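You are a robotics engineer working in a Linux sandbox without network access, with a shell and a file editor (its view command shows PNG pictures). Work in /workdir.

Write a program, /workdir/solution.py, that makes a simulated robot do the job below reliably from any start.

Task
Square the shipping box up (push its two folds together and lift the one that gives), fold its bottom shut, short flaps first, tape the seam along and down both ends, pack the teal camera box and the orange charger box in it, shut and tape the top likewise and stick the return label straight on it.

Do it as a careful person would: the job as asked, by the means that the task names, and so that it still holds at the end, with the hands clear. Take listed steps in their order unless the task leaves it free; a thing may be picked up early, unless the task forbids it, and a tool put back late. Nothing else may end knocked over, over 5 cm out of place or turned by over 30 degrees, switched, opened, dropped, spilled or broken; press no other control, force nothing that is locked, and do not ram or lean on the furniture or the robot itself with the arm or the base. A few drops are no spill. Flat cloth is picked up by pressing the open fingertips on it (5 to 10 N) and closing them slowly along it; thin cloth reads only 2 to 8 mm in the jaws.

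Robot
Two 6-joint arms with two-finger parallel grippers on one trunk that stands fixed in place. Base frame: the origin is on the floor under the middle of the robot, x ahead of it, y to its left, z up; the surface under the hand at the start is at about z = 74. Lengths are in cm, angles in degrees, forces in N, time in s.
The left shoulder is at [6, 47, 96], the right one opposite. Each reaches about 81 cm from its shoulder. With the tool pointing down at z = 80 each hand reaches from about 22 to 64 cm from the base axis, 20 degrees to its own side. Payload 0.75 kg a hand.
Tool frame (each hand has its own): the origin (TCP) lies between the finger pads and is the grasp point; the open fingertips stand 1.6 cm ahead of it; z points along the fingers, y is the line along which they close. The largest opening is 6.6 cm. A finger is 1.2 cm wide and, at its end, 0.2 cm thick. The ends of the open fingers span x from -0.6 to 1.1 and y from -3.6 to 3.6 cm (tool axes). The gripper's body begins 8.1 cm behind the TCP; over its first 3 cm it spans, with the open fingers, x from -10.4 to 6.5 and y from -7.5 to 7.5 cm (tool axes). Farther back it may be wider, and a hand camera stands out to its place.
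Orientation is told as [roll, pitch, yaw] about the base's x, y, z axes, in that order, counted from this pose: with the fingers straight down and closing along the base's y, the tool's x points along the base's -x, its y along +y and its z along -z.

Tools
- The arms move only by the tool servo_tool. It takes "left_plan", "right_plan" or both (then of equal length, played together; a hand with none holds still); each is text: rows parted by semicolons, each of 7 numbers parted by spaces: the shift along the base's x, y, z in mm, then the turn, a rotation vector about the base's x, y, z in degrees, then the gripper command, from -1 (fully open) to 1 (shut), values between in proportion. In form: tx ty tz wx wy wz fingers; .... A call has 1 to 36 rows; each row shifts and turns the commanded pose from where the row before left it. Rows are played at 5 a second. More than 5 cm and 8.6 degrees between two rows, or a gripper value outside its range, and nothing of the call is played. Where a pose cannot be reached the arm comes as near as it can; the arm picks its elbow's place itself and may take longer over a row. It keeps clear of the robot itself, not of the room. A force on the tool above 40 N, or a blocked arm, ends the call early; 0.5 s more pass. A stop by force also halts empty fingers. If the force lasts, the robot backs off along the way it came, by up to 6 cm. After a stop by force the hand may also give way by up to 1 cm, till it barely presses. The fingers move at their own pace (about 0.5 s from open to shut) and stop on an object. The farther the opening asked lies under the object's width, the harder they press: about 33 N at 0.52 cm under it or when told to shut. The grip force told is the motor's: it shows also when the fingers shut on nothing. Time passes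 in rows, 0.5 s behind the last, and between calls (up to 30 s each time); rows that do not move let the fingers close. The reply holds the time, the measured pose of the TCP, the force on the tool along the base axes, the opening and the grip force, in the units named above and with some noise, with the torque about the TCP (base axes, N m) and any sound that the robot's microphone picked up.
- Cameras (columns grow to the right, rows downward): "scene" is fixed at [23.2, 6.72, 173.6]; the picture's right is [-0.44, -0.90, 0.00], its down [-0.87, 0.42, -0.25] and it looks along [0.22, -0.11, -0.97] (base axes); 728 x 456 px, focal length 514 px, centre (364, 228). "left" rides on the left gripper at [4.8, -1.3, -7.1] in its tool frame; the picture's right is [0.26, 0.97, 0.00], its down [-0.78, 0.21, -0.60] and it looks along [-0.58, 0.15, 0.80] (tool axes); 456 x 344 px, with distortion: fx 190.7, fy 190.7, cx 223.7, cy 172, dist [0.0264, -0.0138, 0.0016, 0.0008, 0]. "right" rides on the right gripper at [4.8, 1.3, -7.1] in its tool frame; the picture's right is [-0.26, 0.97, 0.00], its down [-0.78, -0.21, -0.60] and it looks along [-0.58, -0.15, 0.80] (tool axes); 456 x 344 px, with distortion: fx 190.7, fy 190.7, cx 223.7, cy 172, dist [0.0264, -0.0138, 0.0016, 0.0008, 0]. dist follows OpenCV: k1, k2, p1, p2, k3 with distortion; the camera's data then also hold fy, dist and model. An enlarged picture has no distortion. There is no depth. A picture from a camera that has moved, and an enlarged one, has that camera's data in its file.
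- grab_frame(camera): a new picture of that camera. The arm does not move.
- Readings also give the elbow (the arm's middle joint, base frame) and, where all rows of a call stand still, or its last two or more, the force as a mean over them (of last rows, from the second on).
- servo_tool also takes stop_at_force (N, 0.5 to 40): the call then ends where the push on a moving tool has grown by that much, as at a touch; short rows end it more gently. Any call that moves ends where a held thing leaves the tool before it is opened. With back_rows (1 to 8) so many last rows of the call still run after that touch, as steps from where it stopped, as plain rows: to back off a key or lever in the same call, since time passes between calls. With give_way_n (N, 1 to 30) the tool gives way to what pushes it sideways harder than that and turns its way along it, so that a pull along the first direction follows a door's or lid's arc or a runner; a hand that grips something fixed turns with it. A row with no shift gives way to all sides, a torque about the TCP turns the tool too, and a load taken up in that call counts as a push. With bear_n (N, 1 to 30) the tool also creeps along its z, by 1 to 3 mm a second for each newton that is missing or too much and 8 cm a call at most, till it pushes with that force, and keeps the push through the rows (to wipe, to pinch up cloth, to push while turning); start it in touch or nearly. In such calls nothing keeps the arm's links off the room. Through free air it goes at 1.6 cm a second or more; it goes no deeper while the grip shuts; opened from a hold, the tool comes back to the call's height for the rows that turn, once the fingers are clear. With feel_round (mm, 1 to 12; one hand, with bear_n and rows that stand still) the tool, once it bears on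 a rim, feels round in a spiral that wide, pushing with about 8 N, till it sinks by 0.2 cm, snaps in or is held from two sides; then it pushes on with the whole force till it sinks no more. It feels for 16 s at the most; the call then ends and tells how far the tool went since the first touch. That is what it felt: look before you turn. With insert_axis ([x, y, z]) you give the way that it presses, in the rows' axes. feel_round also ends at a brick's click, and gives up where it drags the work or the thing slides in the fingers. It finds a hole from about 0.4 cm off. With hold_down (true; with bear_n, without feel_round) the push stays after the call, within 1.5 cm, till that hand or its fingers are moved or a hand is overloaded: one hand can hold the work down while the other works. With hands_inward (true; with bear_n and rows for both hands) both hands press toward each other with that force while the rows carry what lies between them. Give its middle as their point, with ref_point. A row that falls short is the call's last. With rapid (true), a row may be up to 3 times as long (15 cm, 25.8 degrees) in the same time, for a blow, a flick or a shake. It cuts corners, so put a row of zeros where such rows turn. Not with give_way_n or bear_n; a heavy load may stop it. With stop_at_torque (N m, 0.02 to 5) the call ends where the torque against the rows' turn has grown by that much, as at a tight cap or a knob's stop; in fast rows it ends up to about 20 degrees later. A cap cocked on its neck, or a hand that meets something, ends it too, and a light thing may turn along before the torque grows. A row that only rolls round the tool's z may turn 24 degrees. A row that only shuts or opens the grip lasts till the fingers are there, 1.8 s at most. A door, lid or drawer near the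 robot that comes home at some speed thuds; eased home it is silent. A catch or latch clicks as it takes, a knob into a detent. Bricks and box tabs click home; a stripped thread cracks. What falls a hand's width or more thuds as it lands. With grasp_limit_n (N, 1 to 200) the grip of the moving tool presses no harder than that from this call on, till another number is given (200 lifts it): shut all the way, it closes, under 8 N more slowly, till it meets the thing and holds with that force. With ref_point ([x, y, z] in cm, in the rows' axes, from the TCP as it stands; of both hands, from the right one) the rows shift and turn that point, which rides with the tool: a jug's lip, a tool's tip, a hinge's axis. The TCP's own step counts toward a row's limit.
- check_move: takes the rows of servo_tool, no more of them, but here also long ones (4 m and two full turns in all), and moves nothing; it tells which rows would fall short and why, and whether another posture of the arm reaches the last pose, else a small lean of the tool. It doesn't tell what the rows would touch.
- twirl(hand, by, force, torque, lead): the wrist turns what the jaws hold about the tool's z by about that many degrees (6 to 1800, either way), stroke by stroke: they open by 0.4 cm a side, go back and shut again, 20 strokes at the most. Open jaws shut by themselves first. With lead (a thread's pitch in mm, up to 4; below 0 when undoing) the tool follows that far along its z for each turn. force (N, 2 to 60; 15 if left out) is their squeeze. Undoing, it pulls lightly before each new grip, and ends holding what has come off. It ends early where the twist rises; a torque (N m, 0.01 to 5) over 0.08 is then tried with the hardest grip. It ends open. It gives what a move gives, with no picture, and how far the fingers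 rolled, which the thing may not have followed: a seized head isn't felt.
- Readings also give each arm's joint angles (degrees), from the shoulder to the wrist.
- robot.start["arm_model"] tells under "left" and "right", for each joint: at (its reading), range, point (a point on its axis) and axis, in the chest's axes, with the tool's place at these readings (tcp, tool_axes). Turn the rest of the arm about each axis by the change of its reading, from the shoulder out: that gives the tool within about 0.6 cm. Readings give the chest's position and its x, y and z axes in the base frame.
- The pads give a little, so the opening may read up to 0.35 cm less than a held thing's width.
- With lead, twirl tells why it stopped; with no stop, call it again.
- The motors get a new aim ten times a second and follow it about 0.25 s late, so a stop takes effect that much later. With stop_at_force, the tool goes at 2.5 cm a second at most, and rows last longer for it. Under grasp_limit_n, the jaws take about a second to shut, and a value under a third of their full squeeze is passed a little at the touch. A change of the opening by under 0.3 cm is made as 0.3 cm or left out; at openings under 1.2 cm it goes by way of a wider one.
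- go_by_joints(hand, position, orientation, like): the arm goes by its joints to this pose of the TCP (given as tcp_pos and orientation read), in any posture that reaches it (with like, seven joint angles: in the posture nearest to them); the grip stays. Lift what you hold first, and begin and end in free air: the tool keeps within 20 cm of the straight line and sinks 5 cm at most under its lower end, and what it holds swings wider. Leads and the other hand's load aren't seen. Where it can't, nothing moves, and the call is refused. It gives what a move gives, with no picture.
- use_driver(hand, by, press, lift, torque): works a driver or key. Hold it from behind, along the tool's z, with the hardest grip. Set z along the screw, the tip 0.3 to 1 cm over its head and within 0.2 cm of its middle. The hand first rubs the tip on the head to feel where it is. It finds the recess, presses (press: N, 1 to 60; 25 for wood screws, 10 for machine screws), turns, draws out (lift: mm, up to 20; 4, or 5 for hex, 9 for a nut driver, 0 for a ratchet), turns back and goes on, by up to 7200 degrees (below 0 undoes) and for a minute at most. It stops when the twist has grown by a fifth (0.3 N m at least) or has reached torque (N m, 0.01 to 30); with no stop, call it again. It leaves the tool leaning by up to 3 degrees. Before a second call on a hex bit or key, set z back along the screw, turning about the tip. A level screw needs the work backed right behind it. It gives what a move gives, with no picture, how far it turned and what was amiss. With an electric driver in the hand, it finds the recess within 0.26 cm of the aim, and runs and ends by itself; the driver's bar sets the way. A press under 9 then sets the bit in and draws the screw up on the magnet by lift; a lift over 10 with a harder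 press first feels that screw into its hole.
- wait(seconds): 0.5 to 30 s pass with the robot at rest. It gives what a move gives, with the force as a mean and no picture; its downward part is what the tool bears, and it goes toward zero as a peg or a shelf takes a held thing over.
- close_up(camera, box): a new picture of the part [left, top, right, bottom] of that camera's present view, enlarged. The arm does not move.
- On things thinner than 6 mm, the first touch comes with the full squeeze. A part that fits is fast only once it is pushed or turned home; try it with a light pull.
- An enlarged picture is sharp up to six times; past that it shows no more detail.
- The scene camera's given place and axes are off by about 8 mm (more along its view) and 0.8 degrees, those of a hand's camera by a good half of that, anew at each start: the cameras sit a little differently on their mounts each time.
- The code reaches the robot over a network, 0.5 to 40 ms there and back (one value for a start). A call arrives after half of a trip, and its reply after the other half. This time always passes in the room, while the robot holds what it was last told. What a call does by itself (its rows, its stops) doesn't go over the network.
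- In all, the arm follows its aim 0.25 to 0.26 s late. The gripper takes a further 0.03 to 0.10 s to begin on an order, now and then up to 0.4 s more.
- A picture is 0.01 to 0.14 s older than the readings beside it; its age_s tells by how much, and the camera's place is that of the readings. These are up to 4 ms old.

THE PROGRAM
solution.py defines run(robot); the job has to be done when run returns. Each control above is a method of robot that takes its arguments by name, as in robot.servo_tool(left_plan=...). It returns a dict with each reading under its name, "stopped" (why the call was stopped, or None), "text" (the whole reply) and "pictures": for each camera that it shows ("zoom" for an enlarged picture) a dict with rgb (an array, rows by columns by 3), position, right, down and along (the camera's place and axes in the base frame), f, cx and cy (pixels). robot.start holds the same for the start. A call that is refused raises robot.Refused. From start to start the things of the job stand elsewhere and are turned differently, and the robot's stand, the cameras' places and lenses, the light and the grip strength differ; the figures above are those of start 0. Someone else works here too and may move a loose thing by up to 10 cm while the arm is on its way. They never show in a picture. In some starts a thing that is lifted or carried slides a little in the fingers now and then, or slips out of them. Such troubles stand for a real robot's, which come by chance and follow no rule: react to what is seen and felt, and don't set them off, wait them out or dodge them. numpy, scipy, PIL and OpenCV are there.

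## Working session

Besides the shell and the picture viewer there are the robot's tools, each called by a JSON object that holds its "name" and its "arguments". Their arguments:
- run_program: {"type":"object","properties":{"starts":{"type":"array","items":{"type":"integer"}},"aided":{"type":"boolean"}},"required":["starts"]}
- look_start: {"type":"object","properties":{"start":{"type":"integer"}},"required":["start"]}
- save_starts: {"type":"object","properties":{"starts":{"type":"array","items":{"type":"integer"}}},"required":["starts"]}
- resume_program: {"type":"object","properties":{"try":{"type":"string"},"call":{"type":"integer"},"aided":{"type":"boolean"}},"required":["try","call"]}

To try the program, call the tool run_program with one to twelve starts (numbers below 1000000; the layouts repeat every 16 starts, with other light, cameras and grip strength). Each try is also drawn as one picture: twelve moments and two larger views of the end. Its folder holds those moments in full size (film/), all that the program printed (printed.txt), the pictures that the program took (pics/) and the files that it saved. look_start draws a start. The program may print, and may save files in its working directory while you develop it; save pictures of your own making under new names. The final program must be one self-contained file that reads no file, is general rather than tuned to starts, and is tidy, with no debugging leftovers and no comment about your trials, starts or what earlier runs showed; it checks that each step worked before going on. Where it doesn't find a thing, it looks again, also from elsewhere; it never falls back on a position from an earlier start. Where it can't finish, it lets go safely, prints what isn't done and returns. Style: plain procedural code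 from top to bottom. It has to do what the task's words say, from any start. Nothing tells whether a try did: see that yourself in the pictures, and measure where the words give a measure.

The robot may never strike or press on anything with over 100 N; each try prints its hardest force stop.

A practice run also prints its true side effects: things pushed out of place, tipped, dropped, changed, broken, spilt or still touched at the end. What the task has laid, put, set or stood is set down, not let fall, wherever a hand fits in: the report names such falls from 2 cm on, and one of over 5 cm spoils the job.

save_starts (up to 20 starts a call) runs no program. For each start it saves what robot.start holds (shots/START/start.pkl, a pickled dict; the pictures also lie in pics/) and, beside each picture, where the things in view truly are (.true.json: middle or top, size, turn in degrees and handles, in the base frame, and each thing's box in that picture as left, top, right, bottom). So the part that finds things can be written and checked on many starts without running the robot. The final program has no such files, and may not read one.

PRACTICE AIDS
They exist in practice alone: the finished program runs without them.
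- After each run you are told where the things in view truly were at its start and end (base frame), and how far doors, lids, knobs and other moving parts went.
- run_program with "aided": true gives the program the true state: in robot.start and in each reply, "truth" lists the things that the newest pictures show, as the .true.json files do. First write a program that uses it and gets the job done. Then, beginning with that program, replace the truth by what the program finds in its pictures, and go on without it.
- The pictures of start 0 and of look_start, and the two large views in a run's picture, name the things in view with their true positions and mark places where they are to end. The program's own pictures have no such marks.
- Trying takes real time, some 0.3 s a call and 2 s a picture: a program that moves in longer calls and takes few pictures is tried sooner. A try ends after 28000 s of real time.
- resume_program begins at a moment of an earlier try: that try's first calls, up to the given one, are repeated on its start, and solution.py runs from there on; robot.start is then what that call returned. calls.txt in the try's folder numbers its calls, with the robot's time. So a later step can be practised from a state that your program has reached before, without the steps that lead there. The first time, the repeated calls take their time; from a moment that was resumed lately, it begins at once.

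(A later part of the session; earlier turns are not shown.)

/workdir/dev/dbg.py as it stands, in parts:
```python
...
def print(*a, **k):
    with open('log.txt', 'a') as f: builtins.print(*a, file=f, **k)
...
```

```bash
cd /workdir && cat dev/dbg.py && cat dev/e15.py && cat dev/e16.py && cat dev/e9.py && cat dev/e17.py && cat build.py dry.py l m
```

```text
# ---- development helpers
import json, pickle, os, builtins, time
np.set_printoptions(precision=2, suppress=True, linewidth=200)
D = {'n': 0, 'verbose': True}
def print(*a, **k):
    with open('log.txt', 'a') as f: builtins.print(*a, file=f, **k)
_call = call
def call(name, **kw):
    r = _call(name, **kw); D['n'] += 1; D['last'] = r
    if 'truth' in r: D['truth'] = {t['name']: t for t in r['truth']}
    if 'left_tcp_pos' in r:
        with open('data.jsonl', 'a') as f:
            f.write(json.dumps({'n': D['n'], 'name': name, 'kw': {k: v for k, v in kw.items() if 'plan' not in k}, 'aim': {h: [S['aim'][h][0].tolist(), S['aim'][h][1].tolist()] for h in HANDS},
                                'goal': {h: [np.array(S['goal'][h][0]).tolist(), S['goal'][h][1].tolist()] for h in HANDS}, 'r': {k: v for k, v in r.items() if k not in ('pictures',)}})+'\n')
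        for l in r['text'].split('\n'):
            if not l.startswith(('left_', 'right_', 'left joints', 'right joints', 'chest', 'clock', 'stops so')): print(f"[{D['n']}] >>", l[:170])
    for c, pic in r.get('pictures', {}).items():
        nm = f"p{D['n']:03d}_{'z' if c == 'zoom' else ''}{kw.get('camera', c)[0]}"
        cv2.imwrite(nm+'.png', pic['rgb'][..., ::-1])
        json.dump({**{k: (v.tolist() if hasattr(v, 'tolist') else v) for k, v in pic.items() if k != 'rgb'}, 'truth': r.get('truth'), 'now': {k: v for k, v in S['now'].items() if k.startswith(('left_', 'right_'))}}, open(nm+'.json', 'w'))
    return r
def f1(v, n=1): return ' '.join(f'{x:.{n}f}' for x in v)
def show(hands=HANDS, tag=''):
    r = S['now']
    for h in ([hands] if isinstance(hands, str) else hands):
        p, R = pose(h); c, Rc = S['goal'][h]
        print(f"[{D['n']}]{tag} {h[0].upper()} p={f1(p)} e={f1(p-c)} eR={f1(turn_between(Rc, R), 0)} F={f1(r[h+'_contact_force'], 0)} w={r[h+'_width']}")
def truth(): return D.get('truth', {})
def tr(tag=''):
    T = truth(); s = ''
    if 'shipping box' in T:
        t = T['shipping box']; s += f"c={f1(t['centre'])} yaw={t['yaw']:.0f} tilt={t['tilt']}"
    ab = {'left': 'L', 'right': 'R', 'front': 'F', 'back': 'K', 'wall': 'w', 'top': 't', 'bottom': 'b', 'flap': ''}
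    s += ' '+' '.join(sorted((''.join(ab[w] for w in n.split()[2:])[::-1]+f"={t['now']:.0f}") for n, t in T.items() if 'now' in t and abs(t['now']) >= .5))
    print(f"[{D['n']}] T{tag}", s)
def mark(tag='end'):
    pickle.dump(({k: v for k, v in S.items() if k != 'robot'}, {k: v for k, v in D.items() if k != 'last'}), open(f'state_{tag}.pkl', 'wb'))
    print('MARK', tag, D['n'], 't=', S['now']['clock'])
def init(robot):
    if RESUME:
        s, d = pickle.load(open(RESUME, 'rb')); S.update(s); D.update(d); S['robot'] = robot; S.setdefault('push', dict.fromkeys(HANDS, FREE))
        if 'truth' in robot.start: D['truth'] = {t['name']: t for t in robot.start['truth']}
    else:
        begin(robot); D['truth'] = {t['name']: t for t in robot.start.get('truth', [])}
def sync():
    for h in HANDS: swing(h, pose(h)[0]+[0, SIDE[h]*2, 1], DOWN)
def snap(cam='scene'): return call('grab_frame', camera=cam)['pictures'][cam]
def dproject(pic, P):
    d = np.array(P, float)-pic['position']
    return np.stack([d@pic['right']/(d@pic['along'])*pic['f']+pic['cx'], d@pic['down']/(d@pic['along'])*pic['f']+pic['cy']], -1)
def campic(cam):
    if cam == 'scene': return S['scene']
    p, R = pose(cam); s = 1 if cam == 'right' else -1
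    return {'position': p+R@[4.8, 1.3*s, -7.1], 'right': R@[-.26*s, .97, 0], 'down': R@[-.78, -.21*s, -.6], 'along': R@[-.58, -.15*s, .8], 'f': 190.7, 'cx': 223.7, 'cy': 172}
def zoom(cam, P, rad):
    pic = campic(cam); u, v = dproject(pic, P); s = rad*pic['f']/((np.array(P)-pic['position'])@pic['along'])
    W, H = (728, 456) if cam == 'scene' else (456, 344)
    b = [max(0, u-s*W/H), max(0, v-s), min(W, u+s*W/H), min(H, v+s)]
    try: return call('close_up', camera=cam, box=[int(x) for x in b])['pictures']['zoom']
    except S['robot'].Refused as e: D['n'] += 1; print('zoom refused', e)
import re
_m = re.search(r'start(\d+)', os.getcwd()); START = int(_m.group(1)) if _m else 0; VAR = START//16
def boxframe():
    t = truth()['shipping box inside']; u = -heading(t['yaw']); v = np.cross(u, Z)
    return np.array([*t['top'][:2], 74.])+4.5*v, u, v
def _dump(tag):
    pickle.dump(({k: v for k, v in S.items() if k not in ('robot', 'scene', 'now')} | {'now': {k: v for k, v in S['now'].items() if k not in ('pictures', 'truth')}, 'scene': {k: v for k, v in S['scene'].items() if k != 'rgb'}},
                 {k: v for k, v in D.items() if k != 'last'}), open(f'state_{tag}.pkl', 'wb'))
def _after(f):
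    def g(*a, **k):
        r = f(*a, **k); _dump(D['n'])
        if 'out of reach' in r['text'] and D.get('strict', True): show(); raise Abort()
        return r
    return g
move = _after(move); swing = _after(swing)
_touch = touch
def touch(h, *a, **k):
    n = D['n']; q = _touch(h, *a, **k); print('  touch', h, D['n']-n, None if q is None else f1(q, 2), f1(force(h), 0)); return q
def best(hand, tips, z, pref=0, **k):
    R = tool(z, **k); tips = np.reshape(tips, (-1, 3))
    return max((R, R@np.diag([-1, -1, 1])), key=lambda R: min(posture(hand, [(at_tip(t, R), R) for t in tips])[1], 15)-R[2, 0]*20)
def press(h, d, force, step=.3, n=14):
    for k in range(n):
        r = shift(h, d*step)
        if -np.array(r[h+'_contact_force'])@d > force or r['stopped']: break
    show(h, ' press')
def ang(n): return truth().get('shipping box '+n, {}).get('now')
def check(h, poses):
    p, R = S['aim'][h]; rows = []
    for q, Rq in poses:
        rows.append(' '.join('%.2f' % x for x in (*(10*(q-p)), *turn_between(R, Rq), S['grip'][h]))); p, R = q, Rq
    r = _call('check_move', **{h+'_plan': ';'.join(rows)}); D['n'] += 1
    return r['text']

class Abort(Exception): pass
def run(robot):
    try: exp(robot)
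    except Abort: print('ABORT')
    except Exception:
        import traceback; print(traceback.format_exc()[-900:])
def gun(tag=''):
    t = truth().get('red tape gun')
    if not t: print('no gun'); return
    p, R = pose('right'); c = np.array(t['centre']); h = np.array(t['handles'][0])
    print(f"[{D['n']}] GUN{tag} c={f1(c)} yaw={t['yaw']} tilt={t['tilt']} in tool: h={f1(R.T@(h-p))} c-h={f1(R.T@(c-h))} w={S['now']['right_width']} g={S['now']['right_grasp_force']}")
def look_pose(h, eye, target, rolls=range(0, 360, 20)):
    s = 1 if h == 'right' else -1
    C = tool([-.58, -.15*s, .8], x=[-.26*s, .97, 0]); best = None
    for r in rolls:
        d = unit(np.array(target)-eye); R = turn(d, r)@tool(d, y=Z)@C.T
        p = eye-R@[4.8, 1.3*s, -7.1]; q, sl = posture(h, [(p, R)])
        low = min((p+R@k)[2] for k in ([-10.4, 0, -8], [6.5, 0, -8], [0, 7.5, -8], [0, -7.5, -8], [0, 3.6, 1.6], [0, -3.6, 1.6]))
        sc = min(sl, 15)+min(low-78, 0)*5-abs(wrap(r))*.03
        if best is None or sc > best[0]: best = (sc, p, R)
    return best[1:]
def guntest():
    g=np.array([49.7,-45.2,76.9]); a=heading(17); b=np.cross(Z,a)
    c,u,v=boxframe()
    R=tool(-Z,x=-a); G=g-a*9.3-b*1.7
    go('right',G+Z*8,R,OPEN); go('right',G-Z*.2,step=1.5)
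    set_grip('right',SHUT,6,grasp_limit_n=8)
    shift('right',Z*30+a*8,step=1); call('wait',seconds=2)
    set_grip('right',SHUT,6,grasp_limit_n=200)
    m=u; ROL=np.array([-.3,-4.,25.9])
    Rg=lambda psi: tool(-m*cos(psi)-Z*sin(psi),y=-m*sin(psi)+Z*cos(psi))
    at=lambda P,psi:(P-Rg(psi)@ROL,Rg(psi))
    P=c-u*18-v*9+Z*2.5
    swing('right',*at(P+Z*6,100),[at(P,100),at(P,128)])
    p,R=look_pose('left',P+u*8-v*16+Z*7,P+u*3); swing('left',p+Z*8,R); go('left',p); mark('over')
    for psi in (100,114,128):
        go('right',*at(P+Z*3,psi),twist=3); touch('right',reach=6); go('right',push=-Z*12); show('right'); zoom('left',P+Z*2,7)
        shift('right',m*6,step=.5); show('right'); zoom('left',P+Z*2+m*3,7); go('right',S['goal']['right'][0]+Z*3,push=FREE)
def exp(robot):
    init(robot); sync()
    if VAR==1: return guntest()
    c,u,v=boxframe()
    L=c-u*3; RL=best('left',L,-u*sin(30)-Z*cos(30),y=v)
    s=-15
    E=c+u*s-v*13.1; H=c+u*s-v*5.1+Z*.9
    RR=tool(v*sin(55)-Z*cos(55),x=-u); low=RR[:,1]*np.sign(-RR[2,1])
    at=lambda P: at_tip(P,RR)-3.3*low
    way=[(at(E-u*8+Z*15),RR),(at(E),RR),(at(E+v*12+Z*6),RR)]
    swing('right',*way[0],way[1:])
    swing('left',at_tip(L+Z*20+u*8,RL),RL,[(at_tip(L,RL),RL)])
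    move(left=[(at_tip(L+Z*6,RL),RL,-1)],right=[(at(E-v*1.5+Z*8),RR,-1)])
    move(left=[(at_tip(L+Z*2,RL),RL,-1)],right=[(at(E-v*1.5+Z*1.5),RR,-1)],step=1)
    touch('left'); go('left',push=-Z*20); show('left'); snap(); tr()
    q=touch('right'); off=Z*(q-at(E))[2]
    go('right',q+Z*.7); go('right',q+Z*.2,step=.3); go('right',q+Z*.2+v*2.8,step=.5); show('right'); snap(); tr()
    move(right=[(q+Z*.9+v*2.8,),(q+Z*1+v*4,)],step=.3); snap(); tr()
    arc=lambda a,r=6: at(H+r*(-v*cos(a)+Z*sin(a)))+off
    move(right=[(arc(a),) for a in range(10,141,10)],step=.8); show(); call('wait',seconds=5); snap(); tr()
    move(right=[(arc(a),) for a in range(140,39,-20)],step=1.2); snap(); tr()
    c,u,v=boxframe()
    RP=tool(v*sin(45)-Z*cos(45),x=-u); P=c-u*14.5-v*6.5
    move(right=[(at_tip(P-v*6+Z*3,RP),RP),(None,None,1),(None,),(at_tip(P+Z*1.2,RP),RP)],step=1.2)
    go('left',push=FREE); shift('left',Z*10)
    touch('right'); go('right',push=-Z*20); show('right'); snap(); tr()
    c,u,v=boxframe(); G=c-u*7.5-v*6.8+Z*6.5; K=c-u*27-v*5.5+Z*.4
    RL=best('left',G,-u*sin(40)-Z*cos(40),y=v)
    swing('left',at_tip(G,RL)-RL[:,2]*8,RL,[(at_tip(G,RL),RL)]); go('left',G,step=1.5); set_grip('left',SHUT,5); show('left'); mark('pinch')
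    G=G+v*1.3
    for a in (5,10,20,30,45,60):
        T=turn(np.cross(u,Z),a); go('left',K+T@(G-K),turn(np.cross(u,Z),-a*.4)@RL,step=1); show(); snap(); tr()
    mark()
def exp(robot):
    init(robot)
    c=np.array([41.7,-.1,74]); u=-heading(-70); v=np.cross(u,Z)
    G=c-u*7.5-v*5.5+Z*6.5; K=c-u*27-v*5.5+Z*.4; RL=best('left',G,-u*sin(40)-Z*cos(40),y=v)
    move(left=[(K+turn(np.cross(u,Z),a)@(G-K),turn(np.cross(u,Z),-a*.4)@RL) for a in (35,28,22)],step=1); snap(); tr()
    set_grip('left',OPEN); shift('left',-S['goal']['left'][1][:,2]*8); snap(); tr()
    go('right',push=FREE); shift('right',Z*1.5,step=.5); shift('right',-v*8+Z*3,step=1); snap(); tr()
    t=truth()['shipping box']; c=np.array([*t['centre'][:2],74.]); u=-heading(t['yaw']); v=np.cross(u,Z); th=ang('left wall')
    F=c+u*11; K=c-u*11+Z*.35; fold=lambda a,r=16:K+r*(-u*cos(a)+Z*sin(a))
    RL=best('left',F,-u*sin(25)-Z*cos(25),y=v); RR=best('right',[fold(th),fold(90),fold(130)],u*sin(30)-Z*cos(30),y=v)
    shift('right',Z*12-u*10)
    swing('left',at_tip(F+u*2+Z*14,RL),RL); swing('right',at_tip(fold(th)-u*3+Z*8,RR),RR)
    move(left=[(at_tip(F+u*1.5+Z*1.5,RL),RL,OPEN)],right=[(at_tip(fold(th)-u*3-Z*1,RR),RR,OPEN)],step=1.5)
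    q=touch('left'); go('left',q+Z*.1); mark('ready')
    for a,r in ((th,13),(th+10,13.5),(th+20,14),(60,14.5),(75,15),(90,15.5)):
        go('right',at_tip(fold(a,r)-Z*.8+u*1.5,RR),step=.8); show(); snap(); tr()
    mark()
def exp(robot):
    init(robot); sync()
    g=np.array([49.7,-45.2,76.9]); a=heading(17); b=np.cross(Z,a)
    go('left',np.array([36,20,100.]),DOWN)
    R=tool(-Z,x=-a); G=g-a*9.3-b*1.7
    go('right',G+Z*8,R,OPEN); go('right',G-Z*.2,step=1.5); show('right'); gun()
    set_grip('right',SHUT,6,grasp_limit_n=8); show('right'); gun()
    for k in range(4):
        shift('right',Z*6+a*2,step=1); gun()
    shift('right',Z*6,step=1); gun()
    call('wait',seconds=2); gun()
    set_grip('right',SHUT,6,grasp_limit_n=200); gun(); snap('right')
    go('right',np.array([36,-18,108.]),tool(-Z,x=-X),step=2.5); gun(); zoom('scene',[36,-18,95],22)
    mark('held')
    for psi in (60,30,0,60):
        go('right',None,tool(Y*cos(psi)-Z*sin(psi),x=-X),twist=4); gun(psi); show('right')
    for psi in (60,30,10,90):
        go('right',np.array([32,-22,108.]),tool(X*cos(psi)-Z*sin(psi),y=Y),twist=4); call('wait',seconds=2); gun(psi)
    mark()
def exp(robot):
    init(robot)
    c=np.array([41.5,0,74]); u=-heading(-70); v=np.cross(u,Z)
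    m=heading(-85); ROL=np.array([-.3,-4.,25.9])
    Rg=lambda psi: tool(-m*cos(psi)-Z*sin(psi),y=-m*sin(psi)+Z*cos(psi))
    at=lambda P,psi:(P-Rg(psi)@ROL,Rg(psi))
    P=c-u*21-v*10+Z*2.5
    go('left',np.array([30,35,100.]),DOWN)
    for psi in (105,118,130,35):
        go('right',*at(P+Z*3,psi),twist=3); touch('right',reach=6); go('right',push=-Z*12); show('right'); zoom('scene',P+Z*2,8)
        shift('right',m*4,step=.5); show('right'); go('right',S['goal']['right'][0]+Z*3,push=FREE); go('right',*at(P+Z*5+m*8,70),twist=3); zoom('scene',P+Z*2,8)
#!/usr/bin/env python3
"""build.py exp.py [try tag]  -> solution.py = libs + dbg + exp ; prints try and call for resume_program"""
import sys,re,pickle,glob,os
exp=open(sys.argv[1]).read(); res='None'
if len(sys.argv)>2:
    d=sorted(glob.glob(f'runs/{sys.argv[2]}*'))[0]; f=os.path.abspath(f"{d}/state_{sys.argv[3] if len(sys.argv)>3 else 'end'}.pkl")
    print('RESUME',d.split('/')[1],'call',pickle.load(open(f,'rb'))[1]['n']); res=repr(f)
libs=re.search(r'#LIBS (.*)',exp); libs=libs.group(1).split() if libs else ['core']
open('solution.py','w').write("\n\n".join(open(f'dev/{l}.py').read() for l in libs+['dbg'])+'\nRESUME='+res+'\n'+exp)
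compile(open('solution.py').read(),'solution.py','exec')
#!/usr/bin/env python3
"""dry.py START : kinematic dry run of solution.py (no physics)"""
import sys,os,pickle,json,copy,runpy,shutil,numpy as np
from scipy.spatial.transform import Rotation as Rot
st=int(sys.argv[1]); d=f'/tmp/dry_start{st}'; shutil.rmtree(d,ignore_errors=True); os.makedirs(d)
start=pickle.load(open(f'/workdir/shots/{st%16}/start.pkl','rb'))
T=json.load(open(f'/workdir/shots/{st%16}/pics/000_scene.true.json')); start['truth']=T if isinstance(T,list) else T['things']
os.chdir(d); ns={}; exec(compile(open('/workdir/solution.py').read(),'solution.py','exec'),ns)
S=ns['S']; H=('left','right')
G=np.array([[x,y,z] for x in(-10.4,0,6.5) for y in(-2,2) for z in(-8.1,-11.1)]+[[x,y,z] for x in(-2,2) for y in(-7.5,-4,4,7.5) for z in(-8.1,-11.1)]+[[0,0,-15],[0,0,-20],[0,0,-4],[0,0,0]])
class R:
    class Refused(Exception): pass
    def __init__(s): s.start=start; s.q=None; s.n=0; s.t=0; s.w={h:6.6 for h in H}; s.said=set()
    def setup(s):
        if s.q is None:
            s.q={h:np.delete(np.array(S['now'][h+'_joint angles'],float),2) for h in H}; s.p={h:copy.deepcopy(S['aim'][h]) for h in H}; s.n=ns['D']['n']
        s.n+=1
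    def warn(s,k,m):
        if (s.n,k) not in s.said: s.said.add((s.n,k)); ns['print'](f'  !![{s.n}]',k,m)
    def pts(s,h):
        P,_,t,m=ns['chain'](h,s.q[h]); return t+G@m.T, np.linspace(P[2],P[3],7)
    def chk(s,h):
        g,f=s.pts(h); g2,f2=s.pts('left' if h=='right' else 'right')
        if g[:-2,2].min()<74.8: s.warn(h+' table',round(g[:-2,2].min(),1))
        a=np.vstack([g,f])
        if ((a[:,0]<17)&(a[:,2]<85)).any(): s.warn(h+' body','')
        dd=np.linalg.norm(a[:,None]-np.vstack([g2,f2])[None],axis=-1).min()
        if dd<4: s.warn(h+' other arm',round(dd,1))
    def reply(s,text=''):
        r={'clock':s.t,'stopped':None,'text':text,'truth':start['truth']}
        for h in H:
            _,_,p,m=ns['chain'](h,s.q[h]); F=np.zeros(3)
            r.update({h+'_tcp_pos':p.tolist(),h+'_orientation':Rot.from_matrix(m@ns['DOWN']).as_euler('xyz',degrees=True).tolist(),h+'_contact_force':F.tolist(),h+'_mean force':F.tolist(),h+'_wrist_torque':[0,0,0],h+'_width':s.w[h],h+'_grasp_force':0,h+'_joint angles':np.insert(s.q[h],2,0).tolist()})
        return r
    def servo_tool(s,**k):
        s.setup(); rows={h:np.array([[float(x) for x in r.split()] for r in k[h+'_plan'].split(';')]) for h in H if h+'_plan' in k}
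        for i in range(len(list(rows.values())[0])):
            s.t+=.2
            for h,r in rows.items():
                p,m=s.p[h]; s.p[h]=(p+r[i,:3]/10,Rot.from_rotvec(r[i,3:6],degrees=True).as_matrix()@m); s.w[h]=3.3*(1-r[i,6])
                q=ns['solve'](h,*s.p[h],s.q[h])
                if ns['slack'](q)<0: s.warn(h+' LIMIT',(i,None if q is None else q.round()))
                if q is not None:
                    if np.abs(q-s.q[h]).max()>35: s.warn(h+' fast',(i,q.round()))
                    s.q[h]=q
                s.chk(h)
        s.t+=.5; return s.reply()
    def go_by_joints(s,hand,position,orientation,like):
        s.setup(); m=Rot.from_euler('xyz',orientation,degrees=True).as_matrix()@ns['DOWN']; s.p[hand]=(np.array(position),m)
        q0=s.q[hand]; q=ns['solve'](hand,np.array(position),m,np.delete(np.array(like),2))
        if ns['slack'](q)<0: s.warn(hand+' LIMIT',q)
        for a in np.linspace(0,1,12): s.q[hand]=q0+(q-q0)*a; s.chk(hand)
        s.t+=2; return s.reply()
    def wait(s,seconds): s.setup(); s.t+=seconds; return s.reply()
    def grab_frame(s,camera): s.setup(); return {'text':'','stopped':None,'pictures':{camera:start['pictures'][camera]}}
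    def close_up(s,camera,box): s.setup(); return {'text':'','stopped':None,'pictures':{'zoom':start['pictures'][camera]}}
    def check_move(s,**k): s.setup(); return {'text':''}
ns['_touch']=lambda h,way=-ns['Z'],reach=4,step=.25: (ns['shift'](h,way*1.2),S['goal'][h][0])[1]
if ns['RESUME']: start['truth']=list(pickle.load(open(ns['RESUME'],'rb'))[1]['truth'].values())
r=R(); _i=ns['init']
def init2(rb): _i(rb); r.setup(); r.n-=1
ns['init']=init2; ns['run'](r)
L=open('log.txt').read().split('\n'); print('\n'.join(l[:200] for l in L if len(sys.argv)>2 or not l.startswith(('[','  touch')))); print('dry t=',round(r.t))
#!/bin/bash
for d in /workdir/runs/$1*; do echo "== $(basename $d)"; cut -c1-${2:-200} $d/log.txt | tail -n +${3:-1}; tail -12 $d/printed.txt; done
#!/bin/bash
# m RUN cols scale [pattern]  -> pics/m.png
rm -f /workdir/pics/m.png; d=$(ls -d /workdir/runs/$1* | head -1); python3 /workdir/mont.py /workdir/pics/m.png $2 $3 $(ls $d/${4:-p[0-9]*}.png)
```

View /workdir/start0/pics/000_scene.png

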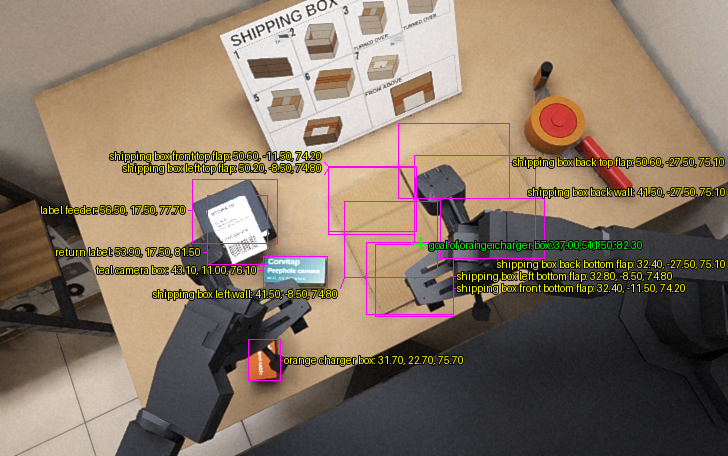

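```bash
cd /workdir && ls runs pics start0 start0/pics shots/0 shots/0/pics && cat shots/3/pics/000_scene.true.json | python3 -c "import json,sys; d=json.load(sys.stdin); d=d if isinstance(d,list) else d['things']; [print(t) for t in d]"; nproc; free -g; python3 -c "import mujoco" 
```

```text
pics:
all0.png
all1.png
m.png
m2.png

runs:
002_start8
003_start8
004_start8
005_start10
006_start10
007_start10
008_start10
009_start10
010_start10
011_start10
012_start11
013_start11
013_start2
014_start11
015_start5
016_start10
016_start26
017_start26
018_start5
019_start5
020_start11
021_start3
022_start3
023_start3
024_start3
025_start3
026_start3
027_start3
028_start3
029_start3
030_start19
030_start3
031_start3
032_start19
032_start3
033_start3
034_start3
035_start3

shots/0:
pics
start.pkl

shots/0/pics:
000_left.json
000_left.png
000_left.true.json
000_right.json
000_right.png
000_right.true.json
000_scene.json
000_scene.png
000_scene.true.json

start0:
pics

start0/pics:
000_left.json
000_left.png
000_right.json
000_right.png
000_scene.json
000_scene.png
{'name': 'shipping box', 'centre': [41.5, 0.0, 74.2], 'size': [22.0, 10.1, 0.4], 'yaw': -70.0, 'tilt': 0, 'foot_top_z': [74.0, 74.3]}
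{'name': 'teal camera box', 'centre': [47.2, 26.9, 76.1], 'size': [11.5, 5.0, 4.2], 'yaw': -158.0, 'tilt': 0, 'foot_top_z': [74.0, 78.2], 'box': [275, 206, 302, 248]}
{'name': 'shipping box inside', 'top': [37.3, -1.5, 82.3], 'size': [20.8, 14.8], 'yaw': -70.0}
{'name': 'orange charger box', 'centre': [33.0, 24.6, 75.7], 'size': [9.0, 5.0, 3.4], 'yaw': 14.0, 'tilt': 0, 'foot_top_z': [74.0, 77.4], 'box': [277, 270, 304, 312]}
{'name': 'return label', 'centre': [61.4, 30.5, 81.5], 'size': [7.6, 11.4, 0.0], 'yaw': -112.0, 'tilt': 0, 'foot_top_z': [81.4, 81.6], 'box': [265, 144, 304, 186]}
{'name': 'shipping box left bottom flap', 'centre': [32.3, -0.1, 74.8], 'handles': [[30.1, -3.6, 74.9]], 'moves': 'turns', 'axis': [0.34, -0.94, 0.03], 'pivot': [36.1, 1.2, 74.8], 'now': 0.0, 'shut_open': [90.0, 0.0], 'box': [359, 284, 430, 329]}
{'name': 'shipping box front bottom flap', 'centre': [32.9, -3.1, 74.2], 'handles': [[28.7, -0.8, 74.2]], 'moves': 'turns', 'axis': [-0.34, 0.94, 0.0], 'pivot': [36.7, -1.7, 74.2], 'now': 0.0, 'shut_open': [90.0, 0.0], 'box': [367, 289, 435, 331]}
{'name': 'shipping box left wall', 'centre': [40.5, 2.8, 74.8], 'moves': 'turns', 'axis': [-0.94, -0.34, 0.0], 'pivot': [43.2, -4.7, 74.9], 'now': 2.0, 'shut_open': [90.0, 0.0], 'box': [348, 243, 412, 297]}
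{'name': 'shipping box back bottom flap', 'centre': [38.3, -18.2, 75.1], 'handles': [[36.4, -22.6, 75.1]], 'moves': 'turns', 'axis': [0.34, -0.94, 0.0], 'pivot': [42.1, -16.8, 75.1], 'now': 0.0, 'shut_open': [90.0, 0.0], 'box': [425, 260, 518, 314]}
{'name': 'shipping box back wall', 'centre': [46.9, -15.1, 75.1], 'moves': 'turns', 'axis': [-0.94, -0.34, 0.0], 'pivot': [50.6, -25.4, 74.9], 'now': 178.0, 'shut_open': [90.0, 0.0], 'box': [410, 220, 508, 267]}
{'name': 'shipping box left top flap', 'centre': [48.7, 5.8, 74.8], 'handles': [[51.8, 6.8, 74.8]], 'moves': 'turns', 'axis': [-0.34, 0.94, -0.03], 'pivot': [44.9, 4.4, 74.8], 'now': 0.0, 'shut_open': [90.0, 0.0], 'box': [342, 213, 409, 259]}
{'name': 'shipping box front top flap', 'centre': [50.1, 3.0, 74.2], 'handles': [[53.1, 4.1, 74.2]], 'moves': 'turns', 'axis': [0.34, -0.94, 0.0], 'pivot': [46.3, 1.7, 74.2], 'now': 0.0, 'shut_open': [90.0, 0.0], 'box': [341, 212, 411, 243]}
{'name': 'shipping box back top flap', 'centre': [55.5, -12.0, 75.1], 'handles': [[58.5, -10.9, 75.1]], 'moves': 'turns', 'axis': [-0.34, 0.94, 0.0], 'pivot': [51.7, -13.4, 75.1], 'now': 0.0, 'shut_open': [90.0, 0.0], 'box': [403, 192, 493, 241]}
{'name': 'label feeder', 'centre': [63.8, 29.5, 77.7], 'size': [12.0, 11.8, 7.5], 'yaw': -112.0, 'tilt': 0, 'foot_top_z': [74.0, 81.5], 'box': [254, 132, 320, 198]}
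2
               total        used        free      shared  buff/cache   available
Mem:               3           0           3           0           0           3
Swap:              0           0           0
```

```bash
cd /workdir && python3 -c "import mujoco; print(mujoco.__version__)" 2>&1 | tail -1; python3 -m pip list 2>/dev/null | head -60; which gcc g++ cc; ls runs/035_start3 runs/032_start3/film; cat runs/032_start3/calls.txt | tail -30
```

```text
3.10.0
runs/032_start3/film:
00_0s.png
01_12s.png
02_17s.png
03_28s.png
04_30s.png
05_42s.png
06_44s.png
07_55s.png
08_65s.png
09_67s.png
10_70s.png
11_73s.png

runs/035_start3:
calls.txt
data.jsonl
film
film.png
log.txt
p044_zs.json
p044_zs.png
p048_zs.json
p048_zs.png
pics
printed.txt
solution.py
state_17.pkl
state_18.pkl
state_19.pkl
state_20.pkl
state_21.pkl
state_22.pkl
state_23.pkl
state_24.pkl
state_25.pkl
state_26.pkl
state_27.pkl
state_28.pkl
state_29.pkl
state_30.pkl
state_31.pkl
state_32.pkl
state_33.pkl
state_34.pkl
state_35.pkl
state_36.pkl
state_37.pkl
state_38.pkl
state_39.pkl
state_40.pkl
state_41.pkl
state_42.pkl
state_43.pkl
state_45.pkl
state_46.pkl
state_47.pkl
state_49.pkl
35 44.4 s servo_tool
36 44.4 s grab_frame
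37 48.4 s servo_tool
38 49.9 s servo_tool
39 51.1 s servo_tool
40 51.8 s servo_tool
41 52.5 s servo_tool
42 53.4 s servo_tool
43 54.1 s servo_tool
44 55.0 s servo_tool
45 55.8 s servo_tool
46 56.5 s servo_tool
47 57.2 s servo_tool
48 58.1 s servo_tool
49 59.6 s servo_tool
50 59.6 s grab_frame
51 60.8 s go_by_joints
52 62.7 s servo_tool
53 64.7 s servo_tool
54 65.9 s servo_tool
55 65.9 s grab_frame
56 67.1 s servo_tool
57 67.1 s grab_frame
58 68.5 s servo_tool
59 68.5 s grab_frame
60 69.9 s servo_tool
61 69.9 s grab_frame
62 71.9 s servo_tool
63 71.9 s grab_frame
64 73.0 s servo_toolwhich: no gcc in (/usr/local/sbin:/usr/local/bin:/usr/sbin:/usr/bin:/sbin:/bin)
which: no g++ in (/usr/local/sbin:/usr/local/bin:/usr/sbin:/usr/bin:/sbin:/bin)
which: no cc in (/usr/local/sbin:/usr/local/bin:/usr/sbin:/usr/bin:/sbin:/bin)
```

```bash
cd /workdir && for d in runs/0{0,1,2,3}*; do echo -n "$(basename $d):$(ls $d/p[0-9]*.png 2>/dev/null | wc -l) "; done; echo; ls runs/002_start8 runs/003_start8 runs/004_start8 runs/02[1-7]*/p*.png | grep -v -e json -e pkl | tr '\n' ' '; cat dev/e1.py dev/e2.py
```

```text
002_start8:0 003_start8:0 004_start8:4 005_start10:5 006_start10:3 007_start10:1 008_start10:0 009_start10:1 010_start10:9 011_start10:1 012_start11:2 013_start11:0 013_start2:0 014_start11:2 015_start5:2 016_start10:6 016_start26:2 017_start26:4 018_start5:2 019_start5:2 020_start11:3 021_start3:3 022_start3:0 023_start3:3 024_start3:5 025_start3:2 026_start3:6 027_start3:4 028_start3:9 029_start3:17 030_start19:15 030_start3:15 031_start3:0 032_start19:0 032_start3:11 033_start3:0 034_start3:3 035_start3:2 
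runs/021_start3/p017_zr.png runs/021_start3/p024_zs.png runs/021_start3/p029_r.png runs/023_start3/p028_zr.png runs/023_start3/p036_zs.png runs/023_start3/p037_r.png runs/024_start3/p007_zr.png runs/024_start3/p009_zr.png runs/024_start3/p012_r.png runs/024_start3/p015_r.png runs/024_start3/p018_r.png runs/025_start3/p014_r.png runs/025_start3/p016_zs.png runs/026_start3/p019_zl.png runs/026_start3/p028_zl.png runs/026_start3/p031_zl.png runs/026_start3/p034_zl.png runs/026_start3/p036_zl.png runs/026_start3/p037_zs.png runs/027_start3/p036_zl.png runs/027_start3/p038_zl.png runs/027_start3/p053_zl.png runs/027_start3/p055_zl.png  runs/002_start8: calls.txt film film.png pics printed.txt solution.py  runs/003_start8: calls.txt film film.png pics printed.txt solution.py  runs/004_start8: calls.txt film film.png p003_r.png p004_zr.png p006_r.png p009_zs.png pics printed.txt solution.py #START 8
def run(robot):
    init(robot)
    print(os.getcwd(), os.listdir('.'))
    go('left',[28,33,112]); 
    # leaflet
    go('right',[52,-26,106],rpy(0,-25,0)); snap('right')
    for P in ([73.5,-15,93],[73.5,-36,93],[69,-15,82],[69,-36,82]):
        zoom('right',P,8)
    go('right',[44,-58,100],rpy(0,0,0)); snap('right')
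    go('right',[50,-58,92],rpy(0,30,0)); snap('right'); zoom('right',[56,-58,77],6); zoom('right',[43,-58,77],6)
    # from the left side
    go('right',[50,-50,92],rpy(0,0,-90)); snap('right'); zoom('right',[56,-58,77],6); zoom('right',[43,-58,77],6)
    go('right',[50,-47,84],rpy(0,-20,-90)); snap('right'); zoom('right',[56,-58,77],6); zoom('right',[43,-58,77],6)
    go('right',[48,-47,95],rpy(0,0,0)); 
    go('right',[50,-66,92],rpy(0,0,90)); snap('right'); zoom('right',[56,-58,77],6); zoom('right',[43,-58,77],6)
    mark()
#START 8
def tip(p,R): return np.array(p,float)-1.6*R[:,2]
def run(robot):
    init(robot)
    # gun from above
    go('left',[28,33,112])
    p,R=lookpose('right',[57,-57,93],[57,-57,74],[-1,0,0]); go('right',p,R); snap('right'); zoom('right',[57.5,-57.5,78],4)
    p,R=lookpose('right',[42,-60,100],[42,-60,74],[-1,0,0]); go('right',p,R); snap('right'); 
    RL=frame([0,-np.sin(np.radians(45)),-np.cos(np.radians(45))],x=[-1,0,0])
    a=np.radians(55); RR=frame([0,np.sin(a),-np.cos(a)],x=[-1,0,0])
    # lower finger of right is -y side
    def rt(p,R): return tip(p,R)+3.3*R[:,1]
    path(left=[(tip([41.5,-9,90],RL),RL,1)],right=[(rt([41.5,-50,92],RR),RR,-1)])
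    path(left=[(tip([41.5,-9,76],RL),RL,1)],right=[(rt([41.5,-50,80],RR),RR,-1)]); zoom('scene',[41.5,-30,75],22)
    mark()
```

```bash
cd /workdir && ls runs/003_start8/pics | grep png | tr '\n' ' '; python3 mont.py pics/m.png 3 1 runs/004_start8/p003_r.png runs/004_start8/p004_zr.png runs/026_start3/p019_zl.png runs/026_start3/p028_zl.png runs/027_start3/p036_zl.png runs/027_start3/p053_zl.png; python3 -c "
import cv2;print(cv2.imread('/workdir/pics/m.png').shape)"; cat mont.py
```

```text
000_left.png 000_right.png 000_scene.png 003_right.png 004_zoom.png 005_zoom.png 006_zoom.png 007_zoom.png 010_right.png 012_right.png 013_zoom.png 014_zoom.png 017_right.png 018_zoom.png 019_zoom.png 021_right.png 022_zoom.png 023_zoom.png 027_right.png 028_zoom.png 029_zoom.png (688, 1360, 3)
import sys,os
from PIL import Image,ImageDraw
out,cols,h=sys.argv[1],int(sys.argv[2]),float(sys.argv[3]); h=int(344*h) if h<5 else int(h)
ims=[]
for f in sys.argv[4:]:
    i=Image.open(f).convert('RGB'); i=i.resize((int(i.width*h/i.height),h),Image.LANCZOS)
    if f.endswith(('_zl.png','_zr.png','_l.png','_r.png')) and os.environ.get('FLIP','1')=='1': i=i.rotate(180)
    d=ImageDraw.Draw(i); t=os.path.basename(f)[:-4]; t=(f.split('/')[-2].split('start')[-1]+' '+t) if os.environ.get('ST') else t
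    d.rectangle([0,0,6*len(t)+2,11],fill=0); d.text((1,0),t,fill=(255,255,0)); ims.append(i)
rows=[ims[i:i+cols] for i in range(0,len(ims),cols)]
M=Image.new('RGB',(max(sum(i.width for i in r) for r in rows),h*len(rows)))
for y,r in enumerate(rows):
    x=0
    for i in r: M.paste(i,(x,y*h)); x+=i.width
M.save(out)
```

View /workdir/pics/m.png

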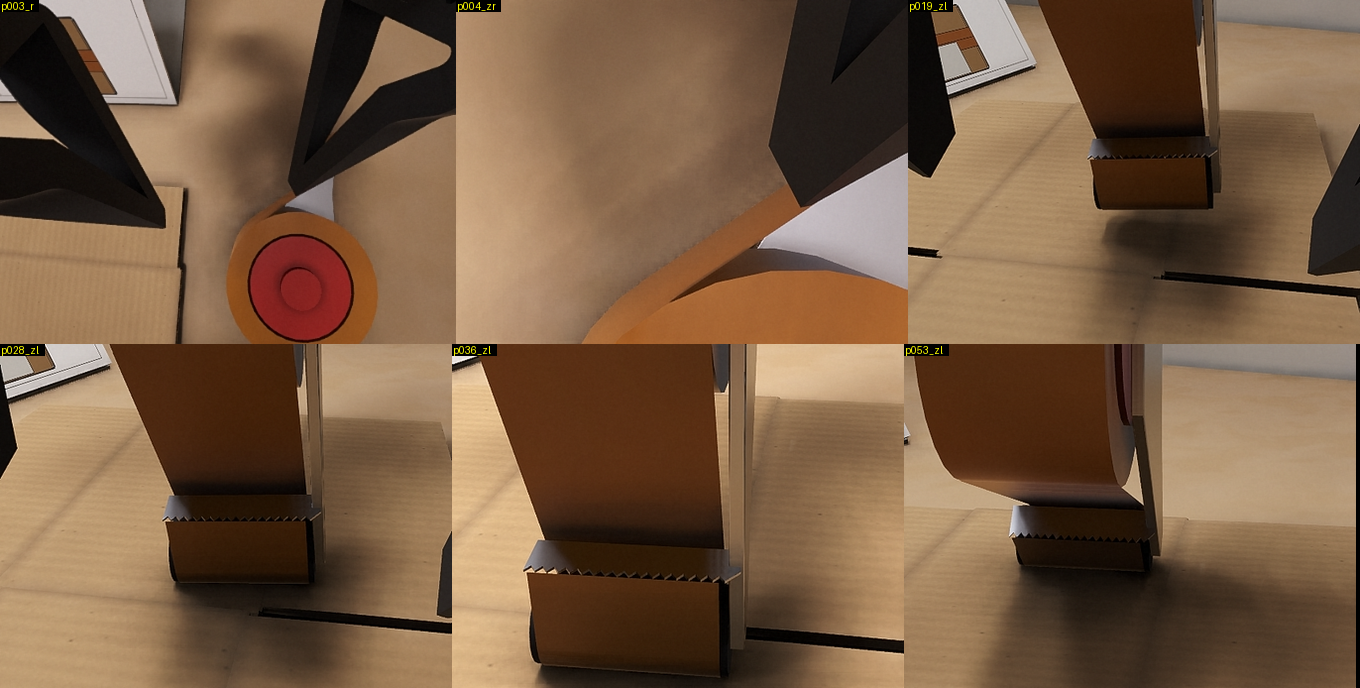

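```bash
cd /workdir && FLIP=0 python3 mont.py pics/m.png 3 1 runs/003_start8/pics/0{12_right,13_zoom,17_right,18_zoom,22_zoom,28_zoom}.png; FLIP=0 python3 mont.py pics/m2.png 2 1.45 runs/003_start8/pics/00{4,5,6,7}_zoom.png
```

```text
(no output)
```

View /workdir/pics/m.png

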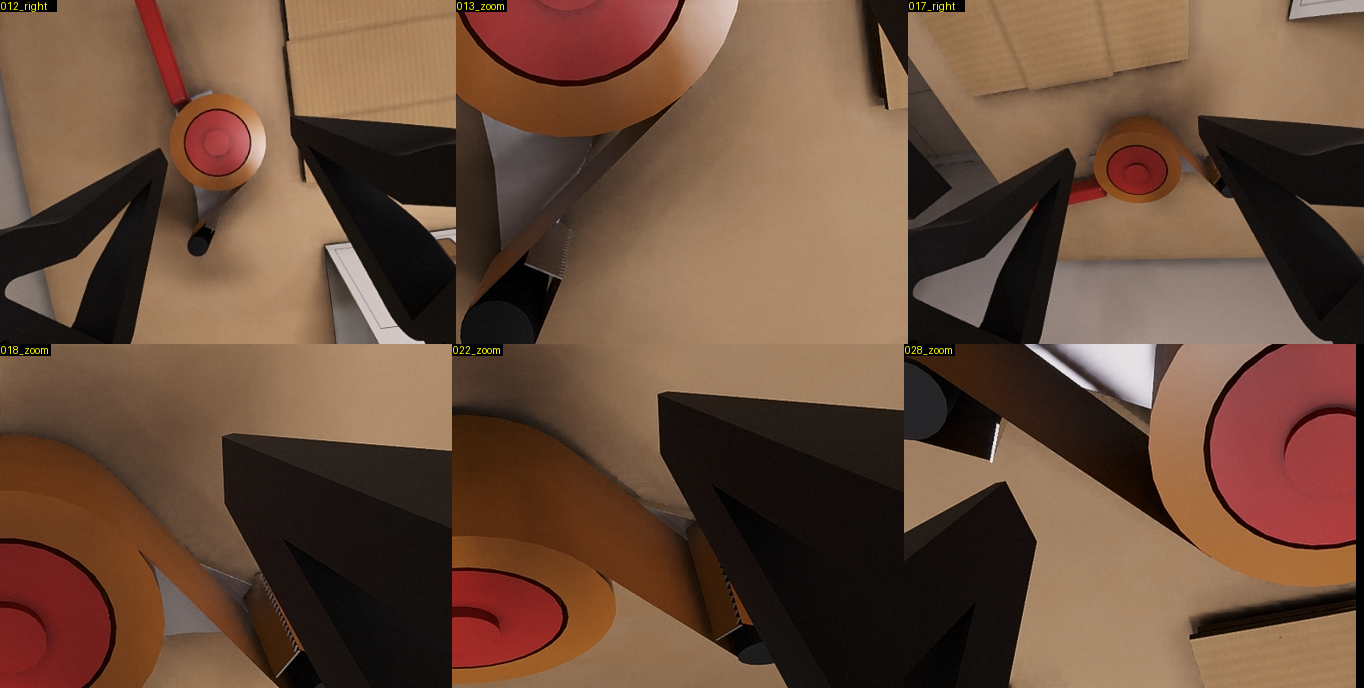

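View /workdir/pics/m2.png

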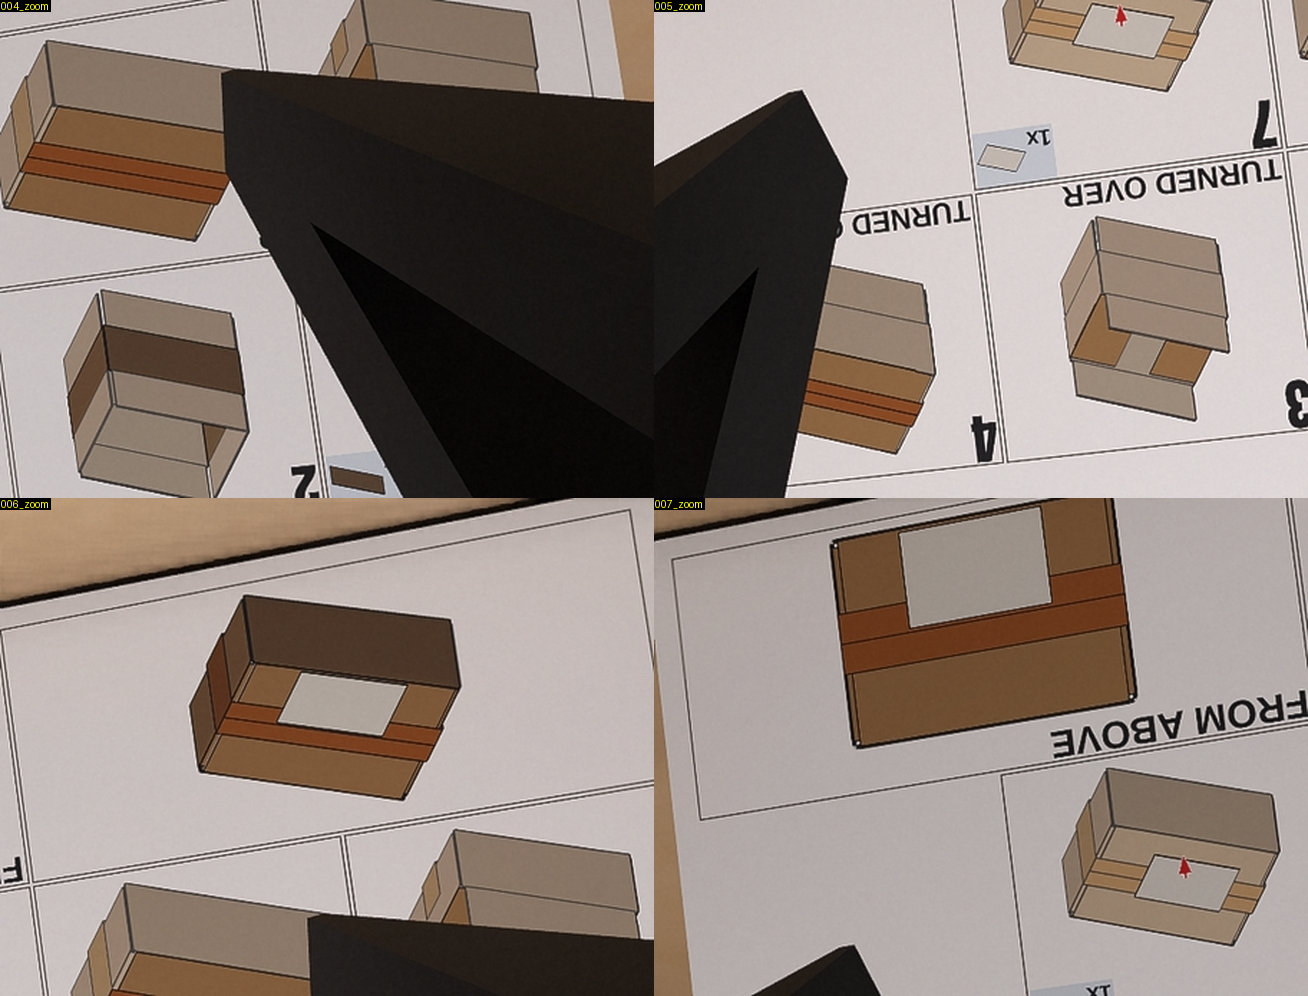

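```bash
cd /workdir && for r in 008 009 010 011 012 014 015 016_start10 017 018 019 020; do d=$(ls -d runs/$r* | head -1); echo "=== $d"; awk '/^RESUME=/{f=1;next} f' $d/solution.py | cut -c1-190 | grep -v -e '^def run' -e '^def exp' -e 'init(robot)' -e '^#' -e '^def tip' | head -14; done | head -150
```

```text
=== runs/008_start10
=== runs/009_start10
=== runs/010_start10
=== runs/011_start10
=== runs/012_start11
=== runs/014_start11
    yaw=-97; u=-heading(yaw); v=np.cross(u,Z); c=np.array([41.9,-8.3,74])+v*4.5
    RL=tool(-u*sin(30)-Z*cos(30),x=-v); RR=tool(-Z,x=-v)
    L=c+u*2; E=c-u*19.5-v*13.1
    move(left=[(at_tip(L+Z*8,RL),RL,1)],right=[(at_tip(E-v*2+Z*8,RR),RR,-1)]); show()
    move(left=[(at_tip(L+Z*0,RL),RL,1)],right=[(at_tip(E-v*2-Z*.3,RR),RR,-1)],step=1); show()
    go('right',pose('right')[0]+Z*.3); show('right')
    shift('right',v*2.2,step=.5); show('right'); tr()
    p0=S['goal']['right'][0]
    for a in (10,20,35,50,65,80):
        go('right',p0+v*8*(1-cos(a))+Z*(8*sin(a)),step=.5); show('right'); tr()
    zoom('scene',c-u*8+Z*5,22)
    shift('right',-v*7+Z*2,step=1); tr()
    for k in range(3): call('wait',seconds=3); tr()
    zoom('scene',c-u*8+Z*5,22)
=== runs/015_start5
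    yaw=-107; u=-heading(yaw); v=np.cross(u,Z); c=np.array([41.5,0.2,74])+v*4.5
    RL=tool(-u*sin(30)-Z*cos(30),x=-v); RR=tool(-Z,x=-v)
    L=c+u*2; E=c-u*19.5-v*13.1
    move(left=[(at_tip(L+Z*8,RL),RL,1)],right=[(at_tip(E-v*2+Z*8,RR),RR,-1)]); show()
    move(left=[(at_tip(L+Z*0,RL),RL,1)],right=[(at_tip(E-v*2-Z*.3,RR),RR,-1)],step=1); show()
    go('right',pose('right')[0]+Z*.3); show('right')
    shift('right',v*2.2,step=.5); show('right'); tr()
    p0=S['goal']['right'][0]
    for a in (10,20,35,50,65,80):
        go('right',p0+v*8*(1-cos(a))+Z*(8*sin(a)),step=.5); show('right'); tr()
    zoom('scene',c-u*8+Z*5,22)
    shift('right',-v*7+Z*2,step=1); tr()
    for k in range(3): call('wait',seconds=3); tr()
    zoom('scene',c-u*8+Z*5,22)
=== runs/016_start10
    c,u,v=boxframe(); print(START,c,u,v)
    if VAR==0:
        # finger shape
        RL=tool(-Y*sin(60)-Z*cos(60),x=-X)
        go('left',np.array([36,8.,100]),RL,OPEN)
        cam=campic('left'); P=cam['position']+cam['along']*14-cam['down']*3
        for a in (0,90):
            RR=turn(Z,a)@DOWN
            go('right',P-Z*1.5,RR,OPEN if a==0 else SHUT); show(); snap('left'); zoom('left',P+Z*1,7)
            if a==90:
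                set_grip('right',OPEN); zoom('left',P+Z*1,7);  set_grip('right',SHUT); zoom('left',P-Z*2,2.5)
        return
    if VAR==1:
        RL=tool(-u*sin(8)-Z*cos(8),x=-v); RR=tool(u*sin(25)-Z*cos(25),x=-v)
=== runs/017_start26
    c,u,v=boxframe()
    RL=tool(-u*sin(8)-Z*cos(8),x=-v); RR=tool(u*sin(25)-Z*cos(25),x=-v)
    L=c-u*5-v*6; E=c-u*27-v*3
    move(left=[(at_tip(L+Z*6,RL),RL,1)],right=[(at_tip(E-u*2+Z*6,RR),RR,1)]); show()
    move(left=[(at_tip(L-u*.1+Z*2,RL),RL,1)],right=[(at_tip(E-u*2+Z*1.2,RR),RR,1)],step=1); show()
    touch('right')
    go('right',at_tip(E-u*2+Z*1.5,RR)); go('right',at_tip(E-u*2+Z*.7,RR),step=.5); show('right')
    go('left',at_tip(L-u*.1-Z*.9,RL),step=.7); show('left')
    zoom('right',E,4)
    shift('right',u*3.4,step=.7); show(); tr()
    zoom('right',E,4)
    for k in range(5):
        shift('right',Z*.8+u*.2,step=.4); show(); tr(); print(truth()['shipping box left wall']['now'],truth()['shipping box back wall']['pivot'])
    zoom('scene',c-u*8+Z*5,22); zoom('right',E+u*5,10)
=== runs/018_start5
    c,u,v=boxframe()
    RL=tool(-u*sin(15)-Z*cos(15),x=-v); RR=tool(v*sin(25)-Z*cos(25),x=-v)
    L=c+u*4-v*2; E=c-u*16-v*13.1
    move(left=[(at_tip(L+Z*6,RL),RL,1)],right=[(at_tip(E-v*2.5+Z*6,RR),RR,1)]); show()
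    move(left=[(at_tip(L+Z*1.2,RL),RL,1)],right=[(at_tip(E-v*2.5+Z*1.,RR),RR,1)],step=1); show()
    press('left',-Z,20)
    q=touch('right')
    go('right',q+Z*1); go('right',q+Z*.35,step=.4); show('right')
    press('right',v,14); tr()
    p0=S['goal']['right'][0]
    for a in (8,16,25,35,50,65):
        go('right',p0+v*8*(1-cos(a))+Z*(8*sin(a)),step=.5); show('right'); tr()
    zoom('scene',c-u*8+Z*5,22)
    shift('right',-v*5,step=1); tr(); print(ang('back bottom flap'))
=== runs/019_start5
    for y in (0,-15,-30):
      for t,z in ((0,74.5),(20,74.5),(45,76),(70,84),(90,88),(90,96)):
        R=tool(X*sin(t)-Z*cos(t),y=Y)
        s=check('right',[(at_tip([48,y,z+10],R),R)]+[(at_tip([48-k,y,z],R),R) for k in range(0,34)])
        m=re.search(r'row (\d+): ([^;]*)',s)
        print(y,t,z,(50-int(m.group(1)),m.group(2)) if m else s[:100])
    print(s[:600])
    c,u,v=boxframe()
    RL=tool(-u*sin(10)-Z*cos(10),x=-v); RR=tool(v*sin(12)-Z*cos(12),x=-v)
    L=c+u*4-v*2; E=c-u*16-v*13.1
    move(left=[(at_tip(L+Z*6,RL),RL,1)],right=[(at_tip(E-v*2+Z*6,RR),RR,1)]); show()
    move(left=[(at_tip(L+Z*1.2,RL),RL,1)],right=[(at_tip(E-v*2+Z*1.,RR),RR,1)],step=1); show()
    call('servo_tool',left_plan='0 0 0 0 0 0 1;'*10+'0 0 0 0 0 0 1',bear_n=15,hold_down=True); show('left'); print(D['last']['text'])
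    q=touch('right')
=== runs/020_start11
    c,u,v=boxframe()
    RL=tool(-u*sin(35)-Z*cos(35),x=-v); RR=tool(v*sin(14)-Z*cos(14),x=-v)
    L=c-u*3+v*2; E=c-u*15-v*13.1
    print(margin('left',at_tip(L,RL),RL))
    move(left=[(at_tip(L+Z*6,RL),RL,1)],right=[(at_tip(E+v*2+Z*6,RR),RR,1)]); show()
    move(left=[(at_tip(L+Z*1.2,RL),RL,1)],right=[(at_tip(E+v*2+Z*2,RR),RR,1)],step=1); show()
    call('servo_tool',left_plan='0 0 0 0 0 0 1;'*10+'0 0 0 0 0 0 1',bear_n=18,hold_down=True); show('left')
    q=touch('right',lag=.3)
    p=at_tip(E-v*1.6,RR); p[2]=q[2]+1
    move(right=[(q+Z,),(p,),(p-Z*1.75,)],step=1); show('right')
    press('right',v,13,n=7); tr(); show('left'); zoom('right',E,5)
    p0=S['goal']['right'][0]
    for a in (6,12,20,30,45,60):
        go('right',p0+v*(8*(1-cos(a))+min(a/20,1)*.6)+Z*(8*sin(a)),step=.5); show('right'); tr()
```

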